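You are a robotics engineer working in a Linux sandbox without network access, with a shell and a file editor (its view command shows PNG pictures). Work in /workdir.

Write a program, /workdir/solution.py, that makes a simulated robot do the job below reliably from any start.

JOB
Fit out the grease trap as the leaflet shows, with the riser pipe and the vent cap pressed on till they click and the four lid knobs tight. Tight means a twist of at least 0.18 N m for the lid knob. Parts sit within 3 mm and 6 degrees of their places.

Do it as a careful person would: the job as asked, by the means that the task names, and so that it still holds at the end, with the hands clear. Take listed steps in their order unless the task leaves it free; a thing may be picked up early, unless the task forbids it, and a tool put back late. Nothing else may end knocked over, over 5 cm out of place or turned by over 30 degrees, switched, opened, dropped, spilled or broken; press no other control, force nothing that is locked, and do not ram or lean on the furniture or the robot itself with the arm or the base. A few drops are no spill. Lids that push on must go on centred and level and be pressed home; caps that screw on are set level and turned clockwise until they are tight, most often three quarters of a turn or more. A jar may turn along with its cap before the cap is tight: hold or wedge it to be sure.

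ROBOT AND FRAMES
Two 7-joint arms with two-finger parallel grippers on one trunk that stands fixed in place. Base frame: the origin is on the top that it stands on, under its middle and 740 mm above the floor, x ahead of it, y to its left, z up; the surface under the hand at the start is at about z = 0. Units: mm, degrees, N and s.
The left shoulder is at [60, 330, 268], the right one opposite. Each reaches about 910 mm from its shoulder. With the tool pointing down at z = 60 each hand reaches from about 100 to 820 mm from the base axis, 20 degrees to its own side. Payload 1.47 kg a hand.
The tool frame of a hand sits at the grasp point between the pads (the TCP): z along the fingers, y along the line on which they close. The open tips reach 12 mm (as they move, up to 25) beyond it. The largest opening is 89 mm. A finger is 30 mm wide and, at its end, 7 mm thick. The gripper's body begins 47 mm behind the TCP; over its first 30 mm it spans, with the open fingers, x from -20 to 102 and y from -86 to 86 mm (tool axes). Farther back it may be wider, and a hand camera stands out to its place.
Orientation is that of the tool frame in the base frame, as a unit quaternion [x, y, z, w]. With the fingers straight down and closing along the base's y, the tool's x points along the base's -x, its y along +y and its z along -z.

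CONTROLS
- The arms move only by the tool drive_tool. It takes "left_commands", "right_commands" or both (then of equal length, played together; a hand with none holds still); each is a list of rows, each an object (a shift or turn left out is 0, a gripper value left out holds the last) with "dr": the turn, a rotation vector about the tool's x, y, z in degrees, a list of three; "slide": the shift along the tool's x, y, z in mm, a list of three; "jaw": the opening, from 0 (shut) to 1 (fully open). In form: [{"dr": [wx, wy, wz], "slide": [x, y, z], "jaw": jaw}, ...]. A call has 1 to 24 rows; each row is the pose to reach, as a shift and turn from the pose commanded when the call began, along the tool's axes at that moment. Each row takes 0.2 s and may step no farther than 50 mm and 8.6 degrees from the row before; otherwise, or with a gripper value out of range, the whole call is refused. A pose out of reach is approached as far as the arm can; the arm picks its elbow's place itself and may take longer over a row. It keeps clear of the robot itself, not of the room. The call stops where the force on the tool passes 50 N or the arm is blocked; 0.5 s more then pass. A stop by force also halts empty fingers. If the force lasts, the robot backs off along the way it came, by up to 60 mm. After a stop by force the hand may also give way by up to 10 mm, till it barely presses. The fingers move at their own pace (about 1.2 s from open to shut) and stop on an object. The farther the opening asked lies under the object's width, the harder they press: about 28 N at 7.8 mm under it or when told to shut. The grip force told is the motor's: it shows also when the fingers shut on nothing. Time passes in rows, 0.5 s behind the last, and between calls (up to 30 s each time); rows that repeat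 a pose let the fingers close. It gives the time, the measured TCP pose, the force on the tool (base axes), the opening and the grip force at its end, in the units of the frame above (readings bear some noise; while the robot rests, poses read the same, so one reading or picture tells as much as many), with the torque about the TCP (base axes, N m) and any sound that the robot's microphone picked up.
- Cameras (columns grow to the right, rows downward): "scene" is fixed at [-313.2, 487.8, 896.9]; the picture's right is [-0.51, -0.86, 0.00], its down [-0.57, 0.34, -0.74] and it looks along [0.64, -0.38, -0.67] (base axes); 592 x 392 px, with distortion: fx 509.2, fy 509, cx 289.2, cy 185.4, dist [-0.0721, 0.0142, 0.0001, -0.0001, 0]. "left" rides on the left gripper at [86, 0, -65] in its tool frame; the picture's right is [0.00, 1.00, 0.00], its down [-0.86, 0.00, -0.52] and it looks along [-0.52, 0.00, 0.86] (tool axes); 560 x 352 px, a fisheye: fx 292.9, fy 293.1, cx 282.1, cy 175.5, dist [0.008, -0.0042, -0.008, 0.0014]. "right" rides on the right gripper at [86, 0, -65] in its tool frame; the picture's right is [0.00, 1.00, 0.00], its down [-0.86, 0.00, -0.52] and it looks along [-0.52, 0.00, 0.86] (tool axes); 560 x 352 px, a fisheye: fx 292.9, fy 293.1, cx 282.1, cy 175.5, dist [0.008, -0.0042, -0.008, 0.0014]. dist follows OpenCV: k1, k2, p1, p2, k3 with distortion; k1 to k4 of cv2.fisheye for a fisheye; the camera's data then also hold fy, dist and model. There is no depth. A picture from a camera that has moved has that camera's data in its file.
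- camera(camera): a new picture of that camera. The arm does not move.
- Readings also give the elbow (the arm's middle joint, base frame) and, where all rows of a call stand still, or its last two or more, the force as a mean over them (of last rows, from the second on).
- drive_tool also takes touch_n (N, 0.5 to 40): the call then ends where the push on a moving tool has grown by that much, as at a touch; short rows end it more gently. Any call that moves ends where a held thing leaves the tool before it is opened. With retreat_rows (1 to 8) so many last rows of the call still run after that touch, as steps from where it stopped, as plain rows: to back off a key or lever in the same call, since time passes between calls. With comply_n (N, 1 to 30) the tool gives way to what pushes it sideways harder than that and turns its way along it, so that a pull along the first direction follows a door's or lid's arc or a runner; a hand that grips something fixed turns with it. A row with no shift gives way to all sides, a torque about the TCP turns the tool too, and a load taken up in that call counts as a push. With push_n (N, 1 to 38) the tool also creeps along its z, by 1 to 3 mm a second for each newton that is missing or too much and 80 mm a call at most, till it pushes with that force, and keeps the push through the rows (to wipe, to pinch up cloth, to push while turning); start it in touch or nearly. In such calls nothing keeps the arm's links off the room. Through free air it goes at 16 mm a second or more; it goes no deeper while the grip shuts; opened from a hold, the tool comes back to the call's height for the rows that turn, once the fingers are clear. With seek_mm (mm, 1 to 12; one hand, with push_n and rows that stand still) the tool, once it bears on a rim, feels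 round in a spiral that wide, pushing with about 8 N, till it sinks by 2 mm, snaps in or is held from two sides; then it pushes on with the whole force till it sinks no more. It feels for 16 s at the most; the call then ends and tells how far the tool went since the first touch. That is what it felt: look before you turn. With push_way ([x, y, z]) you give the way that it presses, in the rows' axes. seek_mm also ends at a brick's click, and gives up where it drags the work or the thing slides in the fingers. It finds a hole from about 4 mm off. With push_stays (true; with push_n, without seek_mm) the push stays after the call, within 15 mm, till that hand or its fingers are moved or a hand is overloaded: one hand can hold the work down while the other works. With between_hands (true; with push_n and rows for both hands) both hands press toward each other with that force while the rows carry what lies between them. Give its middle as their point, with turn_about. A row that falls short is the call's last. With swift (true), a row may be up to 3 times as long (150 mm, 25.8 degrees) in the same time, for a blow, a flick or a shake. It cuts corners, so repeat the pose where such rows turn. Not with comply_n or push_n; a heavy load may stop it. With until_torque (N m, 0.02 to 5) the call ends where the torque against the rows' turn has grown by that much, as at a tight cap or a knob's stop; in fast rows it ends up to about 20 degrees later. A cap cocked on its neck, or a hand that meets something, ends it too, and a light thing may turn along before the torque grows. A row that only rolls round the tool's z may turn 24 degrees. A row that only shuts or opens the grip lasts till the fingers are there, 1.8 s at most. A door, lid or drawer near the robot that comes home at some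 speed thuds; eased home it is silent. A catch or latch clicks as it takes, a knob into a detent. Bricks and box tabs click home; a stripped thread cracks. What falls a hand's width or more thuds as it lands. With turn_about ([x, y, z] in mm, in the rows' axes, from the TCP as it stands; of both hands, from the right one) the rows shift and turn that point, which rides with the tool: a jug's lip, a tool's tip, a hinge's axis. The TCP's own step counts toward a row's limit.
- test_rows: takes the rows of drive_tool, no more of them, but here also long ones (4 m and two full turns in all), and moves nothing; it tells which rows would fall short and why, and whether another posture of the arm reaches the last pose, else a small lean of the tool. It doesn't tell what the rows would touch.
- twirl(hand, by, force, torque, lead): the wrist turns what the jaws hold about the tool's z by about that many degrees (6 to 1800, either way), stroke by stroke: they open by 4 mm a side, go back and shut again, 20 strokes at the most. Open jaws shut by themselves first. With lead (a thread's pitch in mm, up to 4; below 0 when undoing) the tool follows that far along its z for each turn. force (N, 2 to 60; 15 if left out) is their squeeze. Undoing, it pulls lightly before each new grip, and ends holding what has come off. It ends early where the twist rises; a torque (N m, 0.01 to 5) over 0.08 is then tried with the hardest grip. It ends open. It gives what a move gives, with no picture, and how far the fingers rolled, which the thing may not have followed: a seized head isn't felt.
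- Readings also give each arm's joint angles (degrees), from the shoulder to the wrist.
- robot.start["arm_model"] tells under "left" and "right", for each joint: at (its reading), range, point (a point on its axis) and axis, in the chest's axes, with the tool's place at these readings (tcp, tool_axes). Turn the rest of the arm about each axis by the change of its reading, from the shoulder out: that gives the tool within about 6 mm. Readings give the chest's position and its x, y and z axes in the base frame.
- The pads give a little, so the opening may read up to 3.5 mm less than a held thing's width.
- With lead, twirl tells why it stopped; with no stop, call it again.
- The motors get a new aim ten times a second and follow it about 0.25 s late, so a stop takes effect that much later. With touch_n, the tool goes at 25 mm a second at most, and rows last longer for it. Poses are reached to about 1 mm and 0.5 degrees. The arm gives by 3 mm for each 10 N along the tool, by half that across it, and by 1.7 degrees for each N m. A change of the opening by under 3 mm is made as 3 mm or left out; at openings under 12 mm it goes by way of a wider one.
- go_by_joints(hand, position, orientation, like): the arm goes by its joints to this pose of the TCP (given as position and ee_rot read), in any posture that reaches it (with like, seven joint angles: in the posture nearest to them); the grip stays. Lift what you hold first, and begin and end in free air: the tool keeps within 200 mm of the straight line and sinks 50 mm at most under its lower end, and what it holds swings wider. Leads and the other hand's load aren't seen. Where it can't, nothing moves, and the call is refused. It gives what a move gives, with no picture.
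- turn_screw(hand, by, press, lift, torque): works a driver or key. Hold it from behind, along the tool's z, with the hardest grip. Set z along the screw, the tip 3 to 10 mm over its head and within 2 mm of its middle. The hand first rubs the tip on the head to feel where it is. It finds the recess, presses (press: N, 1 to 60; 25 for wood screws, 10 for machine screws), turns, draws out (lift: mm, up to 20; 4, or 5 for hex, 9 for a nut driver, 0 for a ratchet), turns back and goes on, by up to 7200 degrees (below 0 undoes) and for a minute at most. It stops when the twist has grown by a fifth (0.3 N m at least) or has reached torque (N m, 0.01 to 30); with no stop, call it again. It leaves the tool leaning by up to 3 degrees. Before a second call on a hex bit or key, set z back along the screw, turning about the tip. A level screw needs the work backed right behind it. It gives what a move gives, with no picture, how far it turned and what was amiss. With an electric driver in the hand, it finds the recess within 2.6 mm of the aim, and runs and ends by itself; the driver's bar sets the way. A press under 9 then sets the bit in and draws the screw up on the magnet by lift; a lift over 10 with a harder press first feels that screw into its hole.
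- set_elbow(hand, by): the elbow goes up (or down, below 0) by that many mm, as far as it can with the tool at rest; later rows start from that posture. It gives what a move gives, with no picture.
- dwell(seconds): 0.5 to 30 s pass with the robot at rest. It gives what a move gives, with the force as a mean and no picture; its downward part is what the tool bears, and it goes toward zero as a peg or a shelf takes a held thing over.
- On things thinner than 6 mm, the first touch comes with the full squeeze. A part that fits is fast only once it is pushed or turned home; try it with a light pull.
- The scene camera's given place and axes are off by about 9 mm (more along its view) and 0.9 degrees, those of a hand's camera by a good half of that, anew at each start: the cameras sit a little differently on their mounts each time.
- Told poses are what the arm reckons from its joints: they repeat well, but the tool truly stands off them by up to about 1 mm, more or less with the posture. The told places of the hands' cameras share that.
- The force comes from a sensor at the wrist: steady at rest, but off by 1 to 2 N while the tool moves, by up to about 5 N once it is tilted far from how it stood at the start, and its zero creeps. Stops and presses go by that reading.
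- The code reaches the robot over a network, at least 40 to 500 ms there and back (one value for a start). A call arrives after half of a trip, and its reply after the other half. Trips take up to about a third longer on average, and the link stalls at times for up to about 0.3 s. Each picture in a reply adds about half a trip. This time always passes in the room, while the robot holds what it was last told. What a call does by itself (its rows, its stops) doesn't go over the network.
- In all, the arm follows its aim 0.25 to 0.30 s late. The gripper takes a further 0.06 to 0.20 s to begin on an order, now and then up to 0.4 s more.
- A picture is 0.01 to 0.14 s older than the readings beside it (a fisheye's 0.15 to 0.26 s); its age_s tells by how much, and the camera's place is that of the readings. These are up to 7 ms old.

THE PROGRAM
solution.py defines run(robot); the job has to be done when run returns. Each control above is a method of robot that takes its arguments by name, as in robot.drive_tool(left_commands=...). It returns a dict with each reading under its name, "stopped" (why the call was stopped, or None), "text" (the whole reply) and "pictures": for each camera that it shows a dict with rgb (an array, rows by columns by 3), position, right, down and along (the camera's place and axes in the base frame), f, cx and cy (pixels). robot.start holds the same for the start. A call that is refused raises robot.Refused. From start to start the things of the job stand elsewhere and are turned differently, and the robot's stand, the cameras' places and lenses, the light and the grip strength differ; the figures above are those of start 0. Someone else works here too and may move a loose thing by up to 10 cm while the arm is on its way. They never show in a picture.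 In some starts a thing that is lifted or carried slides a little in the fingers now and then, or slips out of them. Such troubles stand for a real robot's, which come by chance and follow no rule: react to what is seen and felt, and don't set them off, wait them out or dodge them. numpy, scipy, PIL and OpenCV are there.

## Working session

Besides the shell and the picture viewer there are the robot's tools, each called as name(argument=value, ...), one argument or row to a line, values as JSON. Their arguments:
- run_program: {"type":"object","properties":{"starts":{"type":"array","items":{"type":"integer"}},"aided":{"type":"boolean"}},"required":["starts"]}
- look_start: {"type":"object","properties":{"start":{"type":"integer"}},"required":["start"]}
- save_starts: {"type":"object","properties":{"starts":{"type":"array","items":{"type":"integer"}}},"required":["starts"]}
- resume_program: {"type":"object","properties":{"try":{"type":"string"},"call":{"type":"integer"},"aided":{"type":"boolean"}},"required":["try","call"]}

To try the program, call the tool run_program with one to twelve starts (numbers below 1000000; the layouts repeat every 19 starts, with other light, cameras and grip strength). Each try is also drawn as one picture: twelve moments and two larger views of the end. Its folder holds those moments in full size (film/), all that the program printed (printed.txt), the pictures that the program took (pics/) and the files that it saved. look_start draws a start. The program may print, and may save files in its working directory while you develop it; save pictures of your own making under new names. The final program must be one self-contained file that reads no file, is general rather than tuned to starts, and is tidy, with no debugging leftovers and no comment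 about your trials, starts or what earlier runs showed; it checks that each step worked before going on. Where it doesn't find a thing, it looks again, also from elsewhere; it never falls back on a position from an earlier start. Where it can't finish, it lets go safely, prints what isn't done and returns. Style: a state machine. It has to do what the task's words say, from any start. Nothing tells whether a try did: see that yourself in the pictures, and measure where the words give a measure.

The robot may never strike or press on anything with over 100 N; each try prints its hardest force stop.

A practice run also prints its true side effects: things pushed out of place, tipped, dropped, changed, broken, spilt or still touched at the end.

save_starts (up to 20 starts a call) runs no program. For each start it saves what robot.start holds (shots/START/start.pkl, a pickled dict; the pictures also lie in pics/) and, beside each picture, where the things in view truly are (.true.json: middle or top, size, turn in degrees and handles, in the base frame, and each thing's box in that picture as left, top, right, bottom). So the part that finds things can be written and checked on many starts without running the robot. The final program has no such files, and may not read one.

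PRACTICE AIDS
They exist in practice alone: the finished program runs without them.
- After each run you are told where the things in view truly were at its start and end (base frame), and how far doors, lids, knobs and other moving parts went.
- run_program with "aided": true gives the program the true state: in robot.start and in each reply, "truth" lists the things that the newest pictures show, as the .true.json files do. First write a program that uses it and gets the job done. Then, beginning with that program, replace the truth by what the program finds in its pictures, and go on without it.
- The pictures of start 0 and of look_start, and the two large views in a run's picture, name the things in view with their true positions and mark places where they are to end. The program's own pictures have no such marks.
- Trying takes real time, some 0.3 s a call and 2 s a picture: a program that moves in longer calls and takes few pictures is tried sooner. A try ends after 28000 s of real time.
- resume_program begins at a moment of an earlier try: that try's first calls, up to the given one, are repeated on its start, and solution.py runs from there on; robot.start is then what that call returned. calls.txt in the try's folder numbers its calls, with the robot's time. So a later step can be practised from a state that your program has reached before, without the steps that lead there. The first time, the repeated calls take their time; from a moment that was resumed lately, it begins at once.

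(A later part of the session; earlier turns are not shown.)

```bash
cd /workdir && ls && wc -l src/* && cat build.sh mklib.sh && cat src/a_geom.py src/b_shapes.py src/c_arm.py
```

```text
T38.pkl
base0.py
build.sh
cal0.py
cal1.py
cal2.py
cal3.py
cal_0.pkl
cal_1.pkl
cal_10.pkl
cal_13.pkl
cal_17.pkl
cal_3.pkl
cal_4.pkl
cal_5.pkl
cal_6.pkl
cal_7.pkl
col.py
det1.py
det2.py
det3.py
devlog.py
dim1.py
dim2.py
dim3.py
dv.py
lib.py
m0.png
m12.png
m18.png
m6.png
meas.py
mklib.sh
mont.py
om.py
pics
rl.py
runs
shots
solution.py
src
start0
t_data.py
t_man1.py
t_man2.py
t_meas.py
t_settle.py
t_survey.py
tl.py
v.png
v2.png
x_hand.py
   90 src/a_geom.py
  156 src/b_shapes.py
   76 src/c_arm.py
  227 src/d_view.py
   79 src/e_fit.py
   82 src/f_parts.py
  142 src/g_find.py
  852 total
#!/bin/bash
# build.sh extra... : core sources followed by the given files
cd /workdir; cat src/[a-y]_*.py "$@" > solution.py; python3 -c "import ast;ast.parse(open('solution.py').read())"
cd /workdir; cat src/[a-y]_*.py > lib.py
import itertools
from dataclasses import dataclass, field
from functools import cached_property

import cv2
import numpy as np
from scipy import ndimage
from scipy.optimize import least_squares
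from scipy.spatial.transform import Rotation

HANDS = ("left", "right")
UP = np.array([0.0, 0.0, 1.0])


# ---------------------------------------------------------------------------
# Poses (4 x 4 matrices; mm and degrees)
# ---------------------------------------------------------------------------

def pose(position=(0, 0, 0), rotation=None):
    T = np.eye(4)
    T[:3, 3] = position
    if rotation is not None:
        T[:3, :3] = rotation
    return T


def shift(x=0.0, y=0.0, z=0.0):
    return pose((x, y, z))


def turn(x=0.0, y=0.0, z=0.0):
    return pose(rotation=Rotation.from_rotvec((x, y, z), degrees=True).as_matrix())


def twist(six):
    return shift(*six[:3]) @ turn(*six[3:6])


def inv(T):
    return pose(-T[:3, :3].T @ T[:3, 3], T[:3, :3].T)


def apply(T, points):
    return np.asarray(points, float) @ T[:3, :3].T + T[:3, 3]


def rotvec(T):
    return Rotation.from_matrix(T[:3, :3]).as_rotvec(degrees=True)


def unit(v):
    v = np.asarray(v, float)
    return v / np.maximum(np.linalg.norm(v, axis=-1, keepdims=True), 1e-9)


def angle_between(a, b):
    return float(np.degrees(np.arccos(np.clip(unit(a) @ unit(b), -1, 1))))


def ramp(value, low, high):
    return np.clip((value - low) / (high - low), 0, 1)


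def heading(v):
    return float(np.degrees(np.arctan2(v[1], v[0])))


def wrap(angle, period=360.0):
    return (angle + period / 2) % period - period / 2


def flat(x, y, z=0.0, yaw=0.0):
    return shift(x, y, z) @ turn(z=yaw)


def tool_pose(position, yaw, pitch=0.0):
    """Fingers down, the camera looking toward yaw; pitch swings the fingers that way too."""
    return pose(position) @ turn(z=yaw) @ turn(y=180 - pitch)


def raised(T, height):
    return shift(z=height) @ T


def tilt(T):
    return angle_between(T[:3, 2], UP)


def bearing(T):
    return wrap(heading(T[:3, 1]) - 90)


# ---------------------------------------------------------------------------
# Solids, for hiding and for keeping clear
# ---------------------------------------------------------------------------

@dataclass
class Solid:
    """A box, or a cylinder about its z."""
    frame: np.ndarray
    half: np.ndarray
    round: bool = False

    def moved(self, T):
        return Solid(T @ self.frame, self.half, self.round)

    def distance(self, points):
        p = np.abs((points - self.frame[:3, 3]) @ self.frame[:3, :3])
        if self.round:
            d = np.stack([np.hypot(p[..., 0], p[..., 1]) - self.half[0], p[..., 2] - self.half[2]], axis=-1)
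        else:
            d = p - self.half
        return np.linalg.norm(np.maximum(d, 0), axis=-1) + np.minimum(d.max(axis=-1), 0)

    def hides(self, points, eye, grow=0.0):
        """Which of the points this solid, made larger by grow, hides from eye."""
        origin = (eye - self.frame[:3, 3]) @ self.frame[:3, :3]
        way = (points - eye) @ self.frame[:3, :3] + 1e-9
        half = np.maximum(self.half + grow, 0.2)
        a, b = (-half - origin) / way, (half - origin) / way
        enter, leave = np.minimum(a, b).max(axis=-1), np.maximum(a, b).min(axis=-1)
        if self.round:
            square = way[..., 0] ** 2 + way[..., 1] ** 2
            middle = -(way[..., :2] @ origin[:2]) / square
            reach = np.sqrt(np.maximum(middle ** 2 - (origin[:2] @ origin[:2] - half[0] ** 2) / square, 0))
            enter, leave = np.maximum(enter, middle - reach), np.minimum(leave, middle + reach)
        return np.maximum(enter, 0) < np.minimum(leave, 1)

    def skin(self, step):
        """Points on the surface, about step apart."""
        ticks = [np.linspace(-h, h, int(np.ceil(2 * h / step)) + 1) for h in self.half]
        p = np.stack(np.meshgrid(*ticks, indexing="ij"), axis=-1).reshape(-1, 3)
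        p = p[np.any(np.abs(p) > self.half - 1e-6, axis=1)]
        if self.round:
            p[:, :2] = unit(p[:, :2]) * np.abs(p[:, :2]).max(axis=1, keepdims=True)
        return apply(self.frame, p)


def box(x, y, z):
    """A box from its ranges; a single number n stands for -n to n."""
    low, high = np.array([(-r, r) if np.isscalar(r) else sorted(r) for r in (x, y, z)], float).T
    return Solid(pose((low + high) / 2), (high - low) / 2)


def cylinder(radius, z, x=0.0, y=0.0):
    return Solid(shift(x, y, (z[0] + z[1]) / 2), np.array([radius, radius, (z[1] - z[0]) / 2]), True)


def rod(a, b, radius):
    a, b = np.array(a, float), np.array(b, float)
    axis = Rotation.align_vectors([b - a], [UP])[0].as_matrix()
    return Solid(pose((a + b) / 2, axis), np.array([radius, radius, np.linalg.norm(b - a) / 2]), True)


def moved(solids, T):
    return [solid.moved(T) for solid in solids]


def skin(solids, step):
    return np.concatenate([solid.skin(step) for solid in solids])


def clearance(points, solids, limit=40.0):
    """The least distance from the points to the solids and the table, up to limit."""
    points = points.reshape(-1, 3)
    low, high = points.min(axis=0), points.max(axis=0)
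    least = limit
    for solid in solids:
        centre, extent = solid.frame[:3, 3], np.abs(solid.frame[:3, :3]) @ solid.half + least
        if np.all((centre + extent > low) & (centre - extent < high)):
            near = points[np.all(np.abs(points - centre) < extent, axis=1)]
            if len(near):
                least = min(least, solid.distance(near).min())
    return least


# ---------------------------------------------------------------------------
# Edges, as rows of a point and the edge's direction there
# ---------------------------------------------------------------------------

def line(a, b, step=4.0):
    a, b = np.array(a, float), np.array(b, float)
    count = max(2, int(np.linalg.norm(b - a) / step))
    share = (np.arange(count)[:, None] + 0.5) / count
    return np.hstack([a + share * (b - a), np.tile(unit(b - a), (count, 1))])


def rectangle(x, y, z, step=4.0):
    corners = [(-x, -y, z), (x, -y, z), (x, y, z), (-x, y, z)]
    return np.vstack([line(corners[i - 1], corners[i], step) for i in range(4)])


def ring(radius, z, x=0.0, y=0.0, count=32):
    a = np.linspace(0, 2 * np.pi, count, endpoint=False)
    return np.column_stack([x + radius * np.cos(a), y + radius * np.sin(a), z + 0 * a, -np.sin(a), np.cos(a), 0 * a])


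def wireframe(solid, step=3.0):
    edges = []
    for axis in range(3):
        for signs in itertools.product((-1, 1), repeat=2):
            ends = [np.insert(signs, axis, end) * solid.half for end in (-1, 1)]
            edges.append(line(*apply(solid.frame, ends), step))
    return np.vstack(edges)


def flanks(solid, eye, step=2.0):
    """The two straight outlines of a cylinder as seen from eye."""
    local = apply(inv(solid.frame), eye)
    radius, length = solid.half[0], solid.half[2]
    spread = np.arccos(min(1.0, radius / max(np.hypot(*local[:2]), 1e-6)))
    edges = []
    for a in np.arctan2(local[1], local[0]) + np.array([-spread, spread]):
        ends = [(radius * np.cos(a), radius * np.sin(a), z) for z in (-length, length)]
        edges.append(line(*apply(solid.frame, ends), step))
    return np.vstack(edges)


# ---------------------------------------------------------------------------
# The gripper, in its tool frame
# ---------------------------------------------------------------------------

FULL_OPENING = 88.9
NOMINAL_MOUNT = shift(86, 0, -65) @ turn(y=-31.2) @ turn(z=90)


def tip_depth(opening):
    """How far the finger tips reach beyond the TCP; they swing on 55 mm links."""
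    return float(np.sqrt(55 ** 2 - (opening / 2 - 8.5) ** 2) - 29.8)


def fingers(opening):
    inner, tip = opening / 2, tip_depth(opening)
    knuckle = np.interp(opening, (0, 40, 89), (54, 71, 87))
    solids = []
    for s in (-1, 1):
        solids += [box(16, (s * inner, s * (inner + 7.5)), (tip - 14, tip)),
                   box(16, (s * inner, s * (inner + 14)), (tip - 42, tip - 14)),
                   box(20, (s * inner, s * (inner + 27)), (tip - 57, tip - 40)),
                   box(20, (s * inner, s * knuckle), (tip - 100, tip - 55))]
    return solids


PALM = [box(26, 54, (-70, -46)), box(38, 54, (-160, -70)), box((-61, -37), 18, (-122, -82)),
        rod((37, 0, -125), (86, 0, -90), 8), cylinder(52, (-250, -160)),
        box(16, 16, (-30, 2)).moved(NOMINAL_MOUNT)]


# ---------------------------------------------------------------------------
# Arm kinematics
# ---------------------------------------------------------------------------

class Arm:
    """Forward and inverse kinematics of one arm, for many postures at once."""

    JOINT_MARGIN = np.array([5, 5, 5, 7, 3, 5, 8])

    def __init__(self, start, hand):
        model = start["arm_model"][hand]
        chest = pose(start["chest position"], np.array(start["chest axes"]).T)
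        self.side = 1 if hand == "left" else -1
        self.reference = np.array(model["at"])
        self.low, self.high = np.array(model["range"]).T
        self.points = apply(chest, model["point"])
        self.axes = unit(np.array(model["axis"]) @ chest[:3, :3].T)
        self.tool = chest @ pose(model["tcp"], Rotation.from_matrix(np.array(model["tool_axes"]).T).as_matrix())
        self.shoulder = self.points[0]
        self.cross = np.array([np.cross(np.eye(3), axis) for axis in self.axes])

    def forward(self, q):
        """Tool poses, joint points and joint axes for the postures in the rows of q."""
        q = np.atleast_2d(q)
        angle = np.radians(q - self.reference)[..., None, None]
        steps = np.eye(3) + np.sin(angle) * self.cross + (1 - np.cos(angle)) * (self.cross @ self.cross)
        R, t = np.tile(np.eye(3), (len(q), 1, 1)), np.zeros((len(q), 3))
        points, axes = np.empty((len(q), 7, 3)), np.empty((len(q), 7, 3))
        for j in range(7):
            points[:, j], axes[:, j] = R @ self.points[j] + t, R @ self.axes[j]
            R = R @ steps[:, j]
            t = points[:, j] - R @ self.points[j]
        T = np.tile(np.eye(4), (len(q), 1, 1))
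        T[:, :3, :3], T[:, :3, 3] = R, t
        return T @ self.tool, points, axes

    def solve(self, goal, seeds, rounds=40):
        """The postures for goal that the seeds lead to; the upper arm's roll stays as seeded."""
        q = np.array(np.atleast_2d(seeds), float)
        for _ in range(rounds):
            T, points, axes = self.forward(q)
            spin = Rotation.from_matrix(goal[:3, :3] @ T[:, :3, :3].transpose(0, 2, 1)).as_rotvec()
            error = np.hstack([goal[:3, 3] - T[:, :3, 3], 300 * spin])
            if np.abs(error).max() < 0.2:
                break
            J = np.concatenate([np.cross(axes, T[:, None, :3, 3] - points), 300 * axes], axis=2)
            J[:, 2] = 0
            step = np.degrees(J @ np.linalg.solve(J.transpose(0, 2, 1) @ J + 100 * np.eye(6), error[..., None]))[..., 0]
            q += step / np.maximum(1, np.abs(step).max(axis=1, keepdims=True) / 30)
        return q, np.abs(error).max(axis=1) < 1

    def allowed(self, q):
        return np.all((q > self.low + self.JOINT_MARGIN) & (q < self.high - self.JOINT_MARGIN), axis=-1)

    def postures(self, goal):
        """Elbow-up postures that reach goal, the most relaxed first."""
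        wrist = goal[:3, 3] - 246 * goal[:3, 2] - self.shoulder
        base = -self.side * heading(wrist)
        seeds = [[base - roll, -10, roll, 120, twist5, twist6, 0]
                 for roll in (0, -35, 35) for twist5, twist6 in ((0, 65), (90, 40), (-90, 40), (170, -60), (-170, -60))]
        q, reached = self.solve(goal, seeds)
        q = wrap(q[reached])
        q = q[self.allowed(q)]
        found = []
        for candidate in sorted(q, key=self.strain):
            if all(np.abs(candidate - other).max() > 5 for other in found):
                found.append(candidate)
        return found

    @staticmethod
    def strain(q):
        """How far a posture is from an easy one: stretched, folded, or with the wrist near a stop."""
        return (abs(q[2]) / 35 + max(0, 55 - q[3]) / 10 + max(0, q[3] - 158) / 4 + abs(q[4]) / 90
                + max(0, 20 - abs(q[5])) / 8 + max(0, abs(q[6]) - 140) / 20)
```

```bash
cd /workdir && cat src/d_view.py src/e_fit.py
```

```text
# ---------------------------------------------------------------------------
# Hand cameras and their pictures
# ---------------------------------------------------------------------------

WOOD = np.array([1.125, 1.0, 0.845])         # the table's colour under white light


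class Camera:
    """A fisheye on a gripper; its mount and colour balance are refined by calibrate()."""

    def __init__(self, picture):
        self.focal = np.array([picture["f"], picture["fy"]])
        self.centre = np.array([picture["cx"], picture["cy"]])
        self.series = np.r_[np.asarray(picture["dist"])[::-1], 1.0]
        self.size = np.array(picture["rgb"].shape[1::-1])
        self.mount = NOMINAL_MOUNT
        self.gains = np.ones(3)

    def pixels(self, points):
        radius = np.hypot(points[..., 0], points[..., 1]) + 1e-9
        angle = np.arctan2(radius, points[..., 2])
        bent = angle * np.polyval(self.series, np.minimum(angle, 1.3) ** 2)
        return self.centre + self.focal * points[..., :2] * (bent / radius)[..., None]

    def rays(self, pixels):
        xy = (pixels - self.centre) / self.focal
        angle = bent = np.linalg.norm(xy, axis=-1, keepdims=True) + 1e-9
        for _ in range(4):
            angle = bent / np.polyval(self.series, angle ** 2)
        return np.concatenate([xy * np.sin(angle) / bent, np.cos(angle)], axis=-1)

    def covers(self, pixels, border=3):
        inside = np.all((pixels > border) & (pixels < self.size - 1 - border), axis=-1)
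        return inside & (np.linalg.norm((pixels - self.centre) / self.focal, axis=-1) < 1.02)


def sample(image, pixels):
    shape = pixels.shape[:-1]
    grid = pixels.reshape(-1, shape[-1], 2).astype(np.float32)
    values = cv2.remap(image, grid, None, cv2.INTER_LINEAR, borderMode=cv2.BORDER_REPLICATE)
    return values.reshape(shape + image.shape[2:])


class View:
    """One picture, with the tool pose and opening it was taken at."""

    def __init__(self, camera, rgb, tool, opening, load=()):
        self.camera, self.rgb, self.tool, self.opening = camera, rgb, tool, opening
        self.gripper = moved(fingers(opening) + PALM[:1] + list(load), tool)

    @property
    def eye(self):
        return self.tool @ self.camera.mount

    def project(self, points):
        return self.camera.pixels(apply(inv(self.eye), points))

    def on_plane(self, pixels, z):
        eye = self.eye
        way = self.camera.rays(np.asarray(pixels, float)) @ eye[:3, :3].T
        return eye[:3, 3] + way * (z - eye[2, 3]) / way[..., 2:]

    def sees(self, points, solids=(), grow=1.5):
        """Which points are in the picture and hidden neither by the gripper nor by the solids."""
        seen = self.camera.covers(self.project(points))
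        for solid in [*self.gripper, *solids]:
            seen[seen] = ~solid.hides(points[seen], self.eye[:3, 3], grow)
        return seen

    def clear_pixels(self, solids=(), grow=2.5):
        """A mask of the pixels that show neither the gripper nor the solids."""
        grid = np.stack(np.meshgrid(*(np.arange(1, n, 3) for n in self.camera.size)), axis=-1).astype(float)
        eye = self.eye
        far = eye[:3, 3] + 1500 * self.camera.rays(grid) @ eye[:3, :3].T
        clear = self.camera.covers(grid)
        for solid in [*self.gripper, *solids]:
            clear[clear] = ~solid.hides(far[clear], eye[:3, 3], grow)
        return cv2.resize(clear.astype(np.float32), tuple(self.camera.size))

    @cached_property
    def tones(self):
        """The picture in logarithms of balanced colour."""
        smooth = cv2.GaussianBlur(self.rgb.astype(np.float32), (0, 0), 0.7)
        return np.log(smooth * self.camera.gains.astype(np.float32) + 12)

    def share(self, colour):
        """How far each pixel has the named colour, from 0 to 1."""
        level = self.tones[..., 1]
        red, yellow = self.tones[..., 0] - level, level - self.tones[..., 2]
        plain = ramp(red, -0.15, -0.08) * ramp(yellow, -0.25, -0.15)
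        return {
            "red": lambda: ramp(red, 0.35, 0.6) * ramp(yellow, 0.35, 0.2),
            "orange": lambda: ramp(red, 0.4, 0.55) * ramp(yellow, 0.25, 0.4),
            "yellow": lambda: ramp(yellow, 0.45, 0.65) * ramp(red, 0.55, 0.4),
            "green": lambda: ramp(red, -0.08, -0.15) * ramp(yellow, -0.08, 0),
            "blue": lambda: ramp(yellow, -0.15, -0.3),
            "wood": lambda: ramp(red + yellow, 0.1, 0.17) * ramp(red, 0.4, 0.3) * ramp(yellow, 0.6, 0.45),
            "paper": lambda: ramp(red + yellow, 0.22, 0.14) * plain,
            "grey": lambda: ramp(red + yellow, 0.16, 0.08) * plain,
            "black": lambda: plain * ramp(yellow, 0.6, 0.4) * np.maximum(
                ramp(np.percentile(level[::4, ::4], 70) - level, 0.25, 0.8), 0.8 * ramp(red + yellow, 0.16, 0.08)),
        }[colour]().astype(np.float32)


def plane_grid(z, step, x=(-80, 720), y=(-960, 960)):
    X, Y = np.meshgrid(np.arange(*x, step), np.arange(*y, step), indexing="ij")
    return np.stack([X, Y, np.full(X.shape, z)], axis=-1).astype(float)


def search_edges(view, tones, edges, reach):
    """Looks across each predicted edge for the nearest strong one.

    Gives the pixels found, the normals, and a strength from 0 to 1."""
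    pixels = view.project(edges[:, :3])
    along = unit(view.project(edges[:, :3] + 0.5 * edges[:, 3:]) - pixels)
    normal = along[:, ::-1] * (-1, 1)
    offsets = np.arange(-reach - 1.5, reach + 1.51, 0.5)
    across = pixels[:, None] + offsets[:, None] * normal[:, None]
    profile = sum(sample(tones, across + side * along[:, None]) for side in (-1.2, 0, 1.2)) / 3
    change = profile[:, 4:] - profile[:, :-4]
    grey = change.mean(axis=-1)
    slope = np.sqrt(grey ** 2 + 1.5 * ((change - grey[..., None]) ** 2).sum(axis=-1))
    peak = (slope[:, 1:-1] >= slope[:, :-2]) & (slope[:, 1:-1] > slope[:, 2:])
    strength = slope[:, 1:-1] ** 2 / (slope[:, 1:-1] ** 2 + 0.12 ** 2)
    best = np.argmax(peak * strength * np.exp(-(offsets[3:-3] / reach) ** 2), axis=1)
    rows = np.arange(len(edges))
    a, b, c = (slope[rows, best + k] for k in range(3))
    offset = offsets[3:-3][best] + 0.25 * np.clip((a - c) / np.minimum(a - 2 * b + c, -1e-6), -1, 1)
    return pixels + offset[:, None] * normal, normal, (peak * strength)[rows, best]


# ---------------------------------------------------------------------------
# Calibration of a hand camera against the table's grain and its own fingers
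# ---------------------------------------------------------------------------

def balance_colours(camera, views):
    """Wood is the most common warm colour around the robot; it serves as the colour reference."""
    grid = plane_grid(0, 12, (0, 640), (-450, 450)).reshape(-1, 3)
    colours = np.vstack([sample(v.rgb, v.project(grid[v.sees(grid)])[None])[0] for v in views]).astype(float)
    colours = colours[(colours.max(axis=1) < 250) & (colours.min(axis=1) > 50)]
    warmth = colours[:, 0] / colours[:, 2]
    low, high = np.percentile(warmth, (60, 88))
    wood = colours[(warmth >= low) & (warmth <= high)]
    camera.gains = WOOD / np.median(wood / wood[:, 1:2], axis=0)


def is_wood(tones):
    red, blue = tones[..., 0] - tones[..., 1], tones[..., 1] - tones[..., 2]
    return (red > -0.03) & (red < 0.27) & (blue > -0.02) & (blue < 0.47)


def match_grain(views, reach, step=1.5, half=10):
    """Spots on the table that two views both show, as rows (view, view, pixel, pixel)."""
    grid = plane_grid(0, step)
    maps = []
    for view in views:
        pixels = view.project(grid)
        tones = sample(view.tones, pixels)
        steep = unit(view.eye[:3, 3] - grid)[..., 2] > 0.55
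        usable = (sample(view.clear_pixels(), pixels) > 0.99) & steep & is_wood(cv2.blur(tones, (5, 5)))
        usable = cv2.erode(usable.astype(np.uint8), np.ones((2 * half + 1,) * 2))
        edge = half + reach + 1
        usable[:edge] = usable[-edge:] = usable[:, :edge] = usable[:, -edge:] = 0
        grain = tones[..., 1] + tones[..., 2]
        maps.append((cv2.GaussianBlur(grain, (0, 0), 0.8) - cv2.GaussianBlur(grain, (0, 0), 4), usable))
    matches = []
    for i, j in itertools.combinations(range(len(views)), 2):
        spots = cv2.goodFeaturesToTrack(maps[i][0], 50, 0.02, 14, mask=maps[i][1] & maps[j][1], blockSize=7)
        for col, row in [] if spots is None else spots[:, 0].astype(int):
            patch, field_ = (maps[k][0][row - n:row + n + 1, col - n:col + n + 1] for k, n in ((i, half), (j, half + reach)))
            score = cv2.matchTemplate(field_, patch, cv2.TM_CCOEFF_NORMED)
            r, c = np.unravel_index(score.argmax(), score.shape)
            if score[r, c] < 0.75 or min(r, c) == 0 or max(r, c) == 2 * reach:
                continue
            n = score[r - 1:r + 2, c - 1:c + 2].astype(float)
            mixed = (n[2, 2] + n[0, 0] - n[0, 2] - n[2, 0]) / 4
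            curve = np.array([[n[2, 1] + n[0, 1] - 2 * n[1, 1], mixed], [mixed, n[1, 2] + n[1, 0] - 2 * n[1, 1]]])
            if np.linalg.eigvalsh(curve)[1] < -0.02:
                move = np.array([r, c]) - reach - np.linalg.solve(curve, [n[2, 1] - n[0, 1], n[1, 2] - n[1, 0]]) / 2
                spot = grid[row, col]
                matches.append([i, j, *views[i].project(spot), *views[j].project(spot + [*move * step, 0])])
    return np.array(matches).reshape(-1, 6)


def finger_outline(opening):
    """The straight outlines of the open fingers as the camera sees them."""
    edges = []
    for s in (-1, 1):
        pad = s * opening / 2 + 0.6
        edges += [line((16, pad + 3 * s, 9.05), (16, pad + 6 * s, 9.05), 0.4),
                  line((10, pad, 10.3), (-10, pad, 10.3), 1.5),
                  line((-14.25, pad, 6), (-14.25, pad, -10), 1.5),
                  line((16, pad + 6.4 * s, 8), (16, pad + 6.4 * s, 0), 1.0)]
    return np.vstack(edges)


def calibrate(camera, views):
    """Refines the camera's mount; gives the median mismatch on the table in mm."""
    balance_colours(camera, views)
    tools = np.array([view.tool for view in views])
    blend = View(camera, np.percentile([view.rgb for view in views], 75, axis=0), np.eye(4), views[0].opening)
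    edges = finger_outline(np.mean([view.opening for view in views]))
    six = np.zeros(6)
    for reach, finger_reach in ((13, 0), (4, 7), (0, 3)):
        if reach:
            matches = match_grain(views, reach)
            pairs = [(matches[:, k].astype(int), camera.rays(matches[:, 2 + 2 * k:4 + 2 * k])) for k in (0, 1)]
        found, normal, strength = search_edges(blend, blend.tones, edges, max(finger_reach, 1))

        def misfit(six):
            mount = NOMINAL_MOUNT @ twist(six)
            spots = []
            for index, rays in pairs:
                eyes = (tools @ mount)[index]
                way = (eyes[:, :3, :3] @ rays[..., None])[..., 0]
                spots.append(eyes[:, :2, 3] - way[:, :2] * eyes[:, 2:3, 3] / way[:, 2:])
            off = np.sum((camera.pixels(apply(inv(mount), edges[:, :3])) - found) * normal, axis=1)
            return np.r_[(spots[0] - spots[1]).ravel(), off * strength * bool(finger_reach), six / [60, 60, 60, 6, 6, 6]]

        weights = np.r_[np.full(2 * len(matches), min(1, 100 / max(len(matches), 1))), np.ones(len(edges) + 6)]
        fit = least_squares(misfit, six, f_scale=0.7,
                            loss=lambda z: weights * np.array([np.log1p(z), 1 / (1 + z), -1 / (1 + z) ** 2]))
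        six = fit.x
        camera.mount = NOMINAL_MOUNT @ twist(six)
    return np.median(np.abs(fit.fun[:2 * len(matches)])) if len(matches) > 40 else np.inf


# ---------------------------------------------------------------------------
# Fitting a model's edges to pictures
# ---------------------------------------------------------------------------

@dataclass
class Model:
    """A thing in its own frame: origin in the middle of its foot, z up."""
    name: str
    solids: list
    edges: np.ndarray
    barrels: list = field(default_factory=list)     # cylinders whose flanks count as edges

    @cached_property
    def skin(self):
        return skin(self.solids, 12)

    @cached_property
    def middle(self):
        return (self.skin.min(axis=0) + self.skin.max(axis=0)) / 2

    def outline(self, T, view, others=()):
        """The edges that view shows of the model at T, in the model's frame."""
        eye = apply(inv(T), view.eye[:3, 3])
        edges = np.vstack([self.edges] + [flanks(barrel, eye) for barrel in self.barrels])
        seen = view.sees(apply(T, edges[:, :3]), others)
        for solid in self.solids:
            seen[seen] = ~solid.hides(edges[seen, :3], eye, -0.45)
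        return edges[seen]


def placed(T, edges):
    return np.hstack([apply(T, edges[:, :3]), edges[:, 3:] @ T[:3, :3].T])


# How far a fit may move a pose: shifts in mm, then turns in degrees.
SLIDE = np.array([20, 20, 0, 0, 0, 0])
PLANAR = np.array([20, 20, 0, 0, 0, 20])
LEVEL = np.array([20, 20, 10, 0, 0, 20])
FREE = np.array([20, 20, 10, 5, 5, 20])


def fit_pose(model, T, views, freedom, reaches=(6, 4, 2.5, 2), others=(), axes=np.eye(3)):
    """Moves the model from T onto the edges in the views.

    Gives the pose and its support, the share of its visible edges that the pictures bear out."""
    free = np.asarray(freedom) > 0
    stiffness = np.diag(1 / np.asarray(freedom, float)[free] ** 2)
    tones = [view.tones for view in views]
    total, support = np.zeros(6), 0.0
    for reach in reaches:
        centre = apply(T, model.middle)
        rows, misses, strengths = [], [], []
        for view, tone in zip(views, tones):
            edges = placed(T, model.outline(T, view, others))
            if len(edges) < 8:
                continue
            found, normal, strength = search_edges(view, tone, edges, reach)
            pixels = view.project(edges[:, :3])
            slope = np.stack([np.sum((view.project(edges[:, :3] + step) - pixels) * normal, axis=1)
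                              for step in np.eye(3)], axis=1)
            rows.append(np.hstack([slope @ axes, np.radians(np.cross(edges[:, :3] - centre, slope)) @ axes]))
            misses.append(np.sum((found - pixels) * normal, axis=1))
            strengths.append(strength)
        if not rows:
            return T, 0.0
        J, miss, strength = np.vstack(rows)[:, free], np.concatenate(misses), np.concatenate(strengths)
        step = np.zeros(free.sum())
        for scale in np.geomspace(reach, reach / 3, 5):
            weight = strength / (1 + ((miss - J @ step) / scale) ** 2) ** 2
            step = np.linalg.solve((J.T * weight) @ J + stiffness, (J.T * weight) @ miss - stiffness @ total[free])
        support = float(np.mean(strength * np.exp(-((miss - J @ step) / 1.2) ** 2)))
        six = np.zeros(6)
        six[free] = step
        total += six
        frame = pose(centre, axes)
        T = frame @ twist(six) @ inv(frame) @ T
    return T, support
```

```bash
cd /workdir && cat src/f_parts.py src/g_find.py
```

```text
# ---------------------------------------------------------------------------
# The parts of the grease trap
# ---------------------------------------------------------------------------

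FLOOR, RIM = 12.0, 118.0                    # heights in the tank, whose x runs from inlet to outlet
STUDS = [(100, 85), (-100, -85), (100, -85), (-100, 85)]
STUD_TOP = 134.0
STUB_X, STUB_TOP = 90.0, 68.5
SLOT_X = {"inlet baffle": -45.0, "outlet baffle": 50.0}
BASKET_X = -86.0
LID_THICKNESS = 3.0
VENT_X, VENT_TOP = 90.0, 17.5


def frame_of(outer, inner, z):
    """Four boxes that make a rectangular frame."""
    return ([box(outer[0], (s * inner[1], s * outer[1]), z) for s in (-1, 1)]
            + [box((s * inner[0], s * outer[0]), outer[1], z) for s in (-1, 1)])


def tank_model():
    studs = [cylinder(2.7, (RIM, STUD_TOP), x, y) for x, y in STUDS]
    solids = (frame_of((135, 96), (122, 72), (RIM - 3, RIM)) + frame_of((125, 75), (122, 72), (0, RIM)) + studs
              + [box(124, 74, (0, FLOOR)), cylinder(14, (50, STUB_TOP), STUB_X), cylinder(18, (FLOOR, 54), STUB_X),
                 rod((-155, 0, 85), (-124, 0, 85), 20), rod((124, 0, 36), (155, 0, 36), 20)])
    edges = [rectangle(135, 95.8, RIM), rectangle(121.9, 71.9, RIM), ring(11.7, STUB_TOP, STUB_X)]
    return Model("tank", solids, np.vstack(edges), studs)


def lid_model():
    bar = box(44, 5.5, (29.5, 39))
    solids = [box(135, 96, (0, LID_THICKNESS)), bar, cylinder(11, (0, VENT_TOP - 1), VENT_X)]
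    solids += [cylinder(4, (0, 30), x) for x in (-38, 38)]
    edges = [rectangle(134.7, 95.8, LID_THICKNESS), wireframe(bar), ring(8.1, VENT_TOP, VENT_X, count=24)]
    edges += [ring(3.5, LID_THICKNESS, x, y, 12) for x, y in STUDS]
    return Model("lid", solids, np.vstack(edges))


def baffle_model(name, height):
    grip, plate = box(5.7, 27.2, (height - 16, height)), box(1.5, 70.7, (0, height - 16))
    return Model(name, [grip, plate], np.vstack([wireframe(grip, 2), wireframe(plate, 5)]))


def basket_model():
    bar = box(5.8, 62.7, (93, 101))
    solids = frame_of((33, 63), (30, 60), (0, 70)) + [box(33, 63, (0, 3)), bar]
    solids += [box(5.8, (s * 60, s * 63), (70, 95)) for s in (-1, 1)]
    edges = [wireframe(box(33, 63, (0, 70)), 4), rectangle(29.8, 59.8, 70), rectangle(5.7, 62.5, 101, 3)]
    return Model("basket", solids, np.vstack(edges))


def riser_model():
    barrels = [cylinder(18.7, (16, 52)), cylinder(19.7, (0, 16))]
    edges = [ring(18.7, 52), ring(15, 52), ring(19.7, 0), ring(15.5, 0)]
    return Model("riser", barrels, np.vstack(edges), barrels)


def knob_model():
    barrels = [cylinder(14.3, (8.5, 20)), cylinder(7.2, (0, 8.5))]
    edges = [ring(14.3, 20), ring(14.3, 8.5), ring(7.2, 0, count=16), ring(5.3, 20, count=24)]
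    return Model("knob", barrels, np.vstack(edges), barrels)


def cap_model():
    barrel = cylinder(14.9, (0, 16))
    return Model("cap", [barrel, cylinder(7, (16, 18.5))], np.vstack([ring(14.9, 16), ring(14.9, 0), ring(11.5, 0)]), [barrel])


def leaflet_model():
    """The leaflet's stand; its origin is the middle of the front foot, and it leans back along x."""
    lean = turn(y=28)
    solids = [box((0, 3), 210, (0, 300)).moved(lean), box((20, 193), 210, (0, 35)), box((70, 193), 210, (0, 130)),
              box((110, 170), 210, (0, 205))]
    edges = [line((0, -210, 0.5), (0, 210, 0.5), 6)] + [line((0, y, 0), (0, y, 300), 6) for y in (-210, 210)]
    return Model("leaflet", solids, placed(lean, np.vstack(edges)))


MODELS = {model.name: model for model in (
    tank_model(), lid_model(), baffle_model("inlet baffle", 102), baffle_model("outlet baffle", 98),
    basket_model(), riser_model(), knob_model(), cap_model(), leaflet_model())}


# ---------------------------------------------------------------------------
# Finding things
# ---------------------------------------------------------------------------

CELL = 3.0


@dataclass
class Sign:
    """How a thing in one attitude shows from above: a patch of colour at some height."""
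    colour: str
    height: float
    half: tuple                     # half the patch's length and width, or its radius
    attitudes: list                 # the thing's poses that give this patch, seen from its middle on the ground


def on_side(length, radius, angle=90):
    return shift(z=radius) @ turn(y=angle) @ shift(z=-length / 2)


def both_ways(T):
    return [T, turn(z=180) @ T]


def round_attitudes(length, radius, count):
    return [np.eye(4), on_side(length, length / 2, 180)] + [turn(z=360 * k / count) @ on_side(length, radius) for k in range(count)]


SIGNS = {
    "tank": [Sign("grey", RIM, (135, 96), both_ways(np.eye(4)))],
    "lid": [Sign("grey", 18, (135, 96), both_ways(shift(z=15)))],
    "leaflet": [Sign("paper", 0, (45, 210), both_ways(shift(x=-45)))],
    "inlet baffle": [Sign("red", 98, (7, 27), [np.eye(4)])],
    "outlet baffle": [Sign("blue", 94, (7, 27), [np.eye(4)])],
    "basket": [Sign("yellow", 60, (34, 64), [np.eye(4)])],
    "riser": [Sign("grey", 20, (27, 20), both_ways(on_side(52, 19.3))),
              Sign("grey", 45, (21,), [np.eye(4), on_side(52, 26, 180)])],
    "knob": [Sign("black", 14, (15,), round_attitudes(20, 13.5, 8))],
    "cap": [Sign("blue", 12, (16,), round_attitudes(19, 15, 8))],
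}


def overhead(views, masks, colours, z):
    """The mean share of the colours on the plane at height z, and how well each cell was seen."""
    grid = plane_grid(z, CELL)
    total, weight = np.zeros((2,) + grid.shape[:2], np.float32)
    for view, mask in zip(views, masks):
        eye = view.eye[:3, 3]
        near = np.hypot(grid[..., 0] - eye[0], grid[..., 1] - eye[1]) < 2.3 * (eye[2] - z)
        if not near.any():
            continue
        window = tuple(slice(k.min(), k.max() + 1) for k in np.nonzero(near))
        pixels = view.project(grid[window])
        seen = ramp(sample(mask, pixels), 0.8, 1) * ramp(unit(eye - grid[window])[..., 2], 0.4, 0.8)
        seen *= view.camera.covers(pixels)
        total[window] += seen * sample(sum(view.share(colour) for colour in colours), pixels)
        weight[window] += seen
    return total / (weight + 1e-3), np.minimum(weight, 1)


def best_run(values):
    """The slice with the largest sum."""
    sums = np.r_[0, np.cumsum(values)]
    end = np.argmax(sums - np.minimum.accumulate(sums))
    return slice(np.argmin(sums[:end + 1]), end)


def patch_kernels(half, yaw, border):
    """The inside of a patch and a border around it, on the overhead grid."""
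    n = int((np.linalg.norm(half) + 1.5 * border + 3) / CELL)
    cells = np.stack(np.mgrid[-n:n + 1, -n:n + 1, 0:1], axis=-1)[:, :, 0] * CELL
    shape = cylinder(half[0], (-999, 999)) if len(half) == 1 else box(*half, 999).moved(turn(z=yaw))
    distance = shape.distance(cells)
    inside = ramp(distance, 1, -2) * (distance > -2 * border)
    around = ramp(distance, 0, 3) * (distance < border + 2)
    return [(kernel / kernel.sum()).astype(np.float32) for kernel in (inside, around)]


def spot(sign, views, masks, ground, region, count):
    """The likeliest places of a sign, as pairs of a score and the pose of the patch's middle on the ground."""
    share, seen = overhead(views, masks, [sign.colour], ground + sign.height)
    small = max(sign.half) < 40
    yaws = [0] if len(sign.half) == 1 else np.arange(0, 180, 10 if small else 4)
    scores = []
    for yaw in yaws:
        inside, around = ([cv2.filter2D(image, -1, kernel, borderType=cv2.BORDER_CONSTANT) for image in (share * seen, seen)]
                          for kernel in patch_kernels(sign.half, yaw, 8 if small else 14))
        scores.append(inside[0] / np.maximum(inside[1], 0.6) - (around[0] + 0.02) / (around[1] + 0.04))
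    best, which = np.max(scores, axis=0) * region, np.argmax(scores, axis=0)
    grid, places = plane_grid(ground, CELL), []
    while len(places) < count and best.max() > 0.25:
        cell = np.unravel_index(best.argmax(), best.shape)
        places.append((float(best[cell]), flat(*grid[cell], yaws[which[cell]])))
        best[np.linalg.norm(grid - grid[cell], axis=-1) < 1.7 * max(sign.half)] = 0
    return places


def best_views(model, T, views, others, count):
    """The views that show the most of the model, the nearest counting most."""
    centre = apply(T, model.middle)
    worth = [len(model.outline(T, view, others)) / np.linalg.norm(view.eye[:3, 3] - centre) for view in views]
    return [views[k] for k in np.argsort(worth)[::-1][:count] if worth[k] > 0.25 * max(worth)]


def match(model, guesses, views, others, freedom):
    """Fits each guess; gives the pairs of pose and support, the best first."""
    fits = [fit_pose(model, T, views, freedom, (7, 4), others) for T in guesses]
    fits = [fit_pose(model, T, views, freedom, (3, 2, 2), others) for T, _ in sorted(fits, key=lambda fit: -fit[1])[:4]]
    return sorted(fits, key=lambda fit: -fit[1])


def socket_evidence(T, views, others):
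    """Positive where the riser's wide socket lies at the foot of T, negative where it lies at the top.

    The socket shows by its width and by the thin line of its step."""
    widths, lines = [], []
    for view in views:
        eye = apply(inv(T), view.eye[:3, 3])
        swell = []
        for zone in ((2, 14), (38, 50)):
            edges = flanks(cylinder(19.2, zone), eye, 1.0)
            points, outward = apply(T, edges[:, :3]), unit(edges[:, :3] * (1, 1, 0)) @ T[:3, :3].T
            found, normal, strength = search_edges(view, view.tones, placed(T, edges), 4)
            pixels = view.project(points)
            offset = np.sum((found - pixels) * normal, axis=1) / np.sum((view.project(points + outward) - pixels) * normal, axis=1)
            offset[~view.sees(points, others) | (strength < 0.15)] = np.nan
            swell.append([np.nanmedian(side) if np.isfinite(side).sum() > 4 else np.nan for side in offset.reshape(2, -1)])
        widths.append(np.clip(np.sum(np.subtract(*swell)) / 2, -1, 1))
        contrast = []
        for z in (16, 36):
            arc = ring(19.2, z, count=90)[:, :3]
            arc = arc[(np.sum(unit(arc * (1, 1, 0)) * unit(eye - arc), axis=1) > 0.25) & view.sees(apply(T, arc), others)]
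            if len(arc) < 10:
                break
            strips = apply(T, arc[:, None] + np.arange(-4, 4.1, 0.25)[:, None] * UP)
            profile = sample(view.tones, view.project(strips)).mean(axis=(0, 2))
            contrast.append(np.abs(2 * profile[6:-6] - profile[:-12] - profile[12:]).max())
        if len(contrast) == 2:
            lines.append(np.clip((contrast[0] - contrast[1]) / 0.08, -1, 1))
    return float(np.nansum(widths) + np.sum(lines)), widths, lines
```

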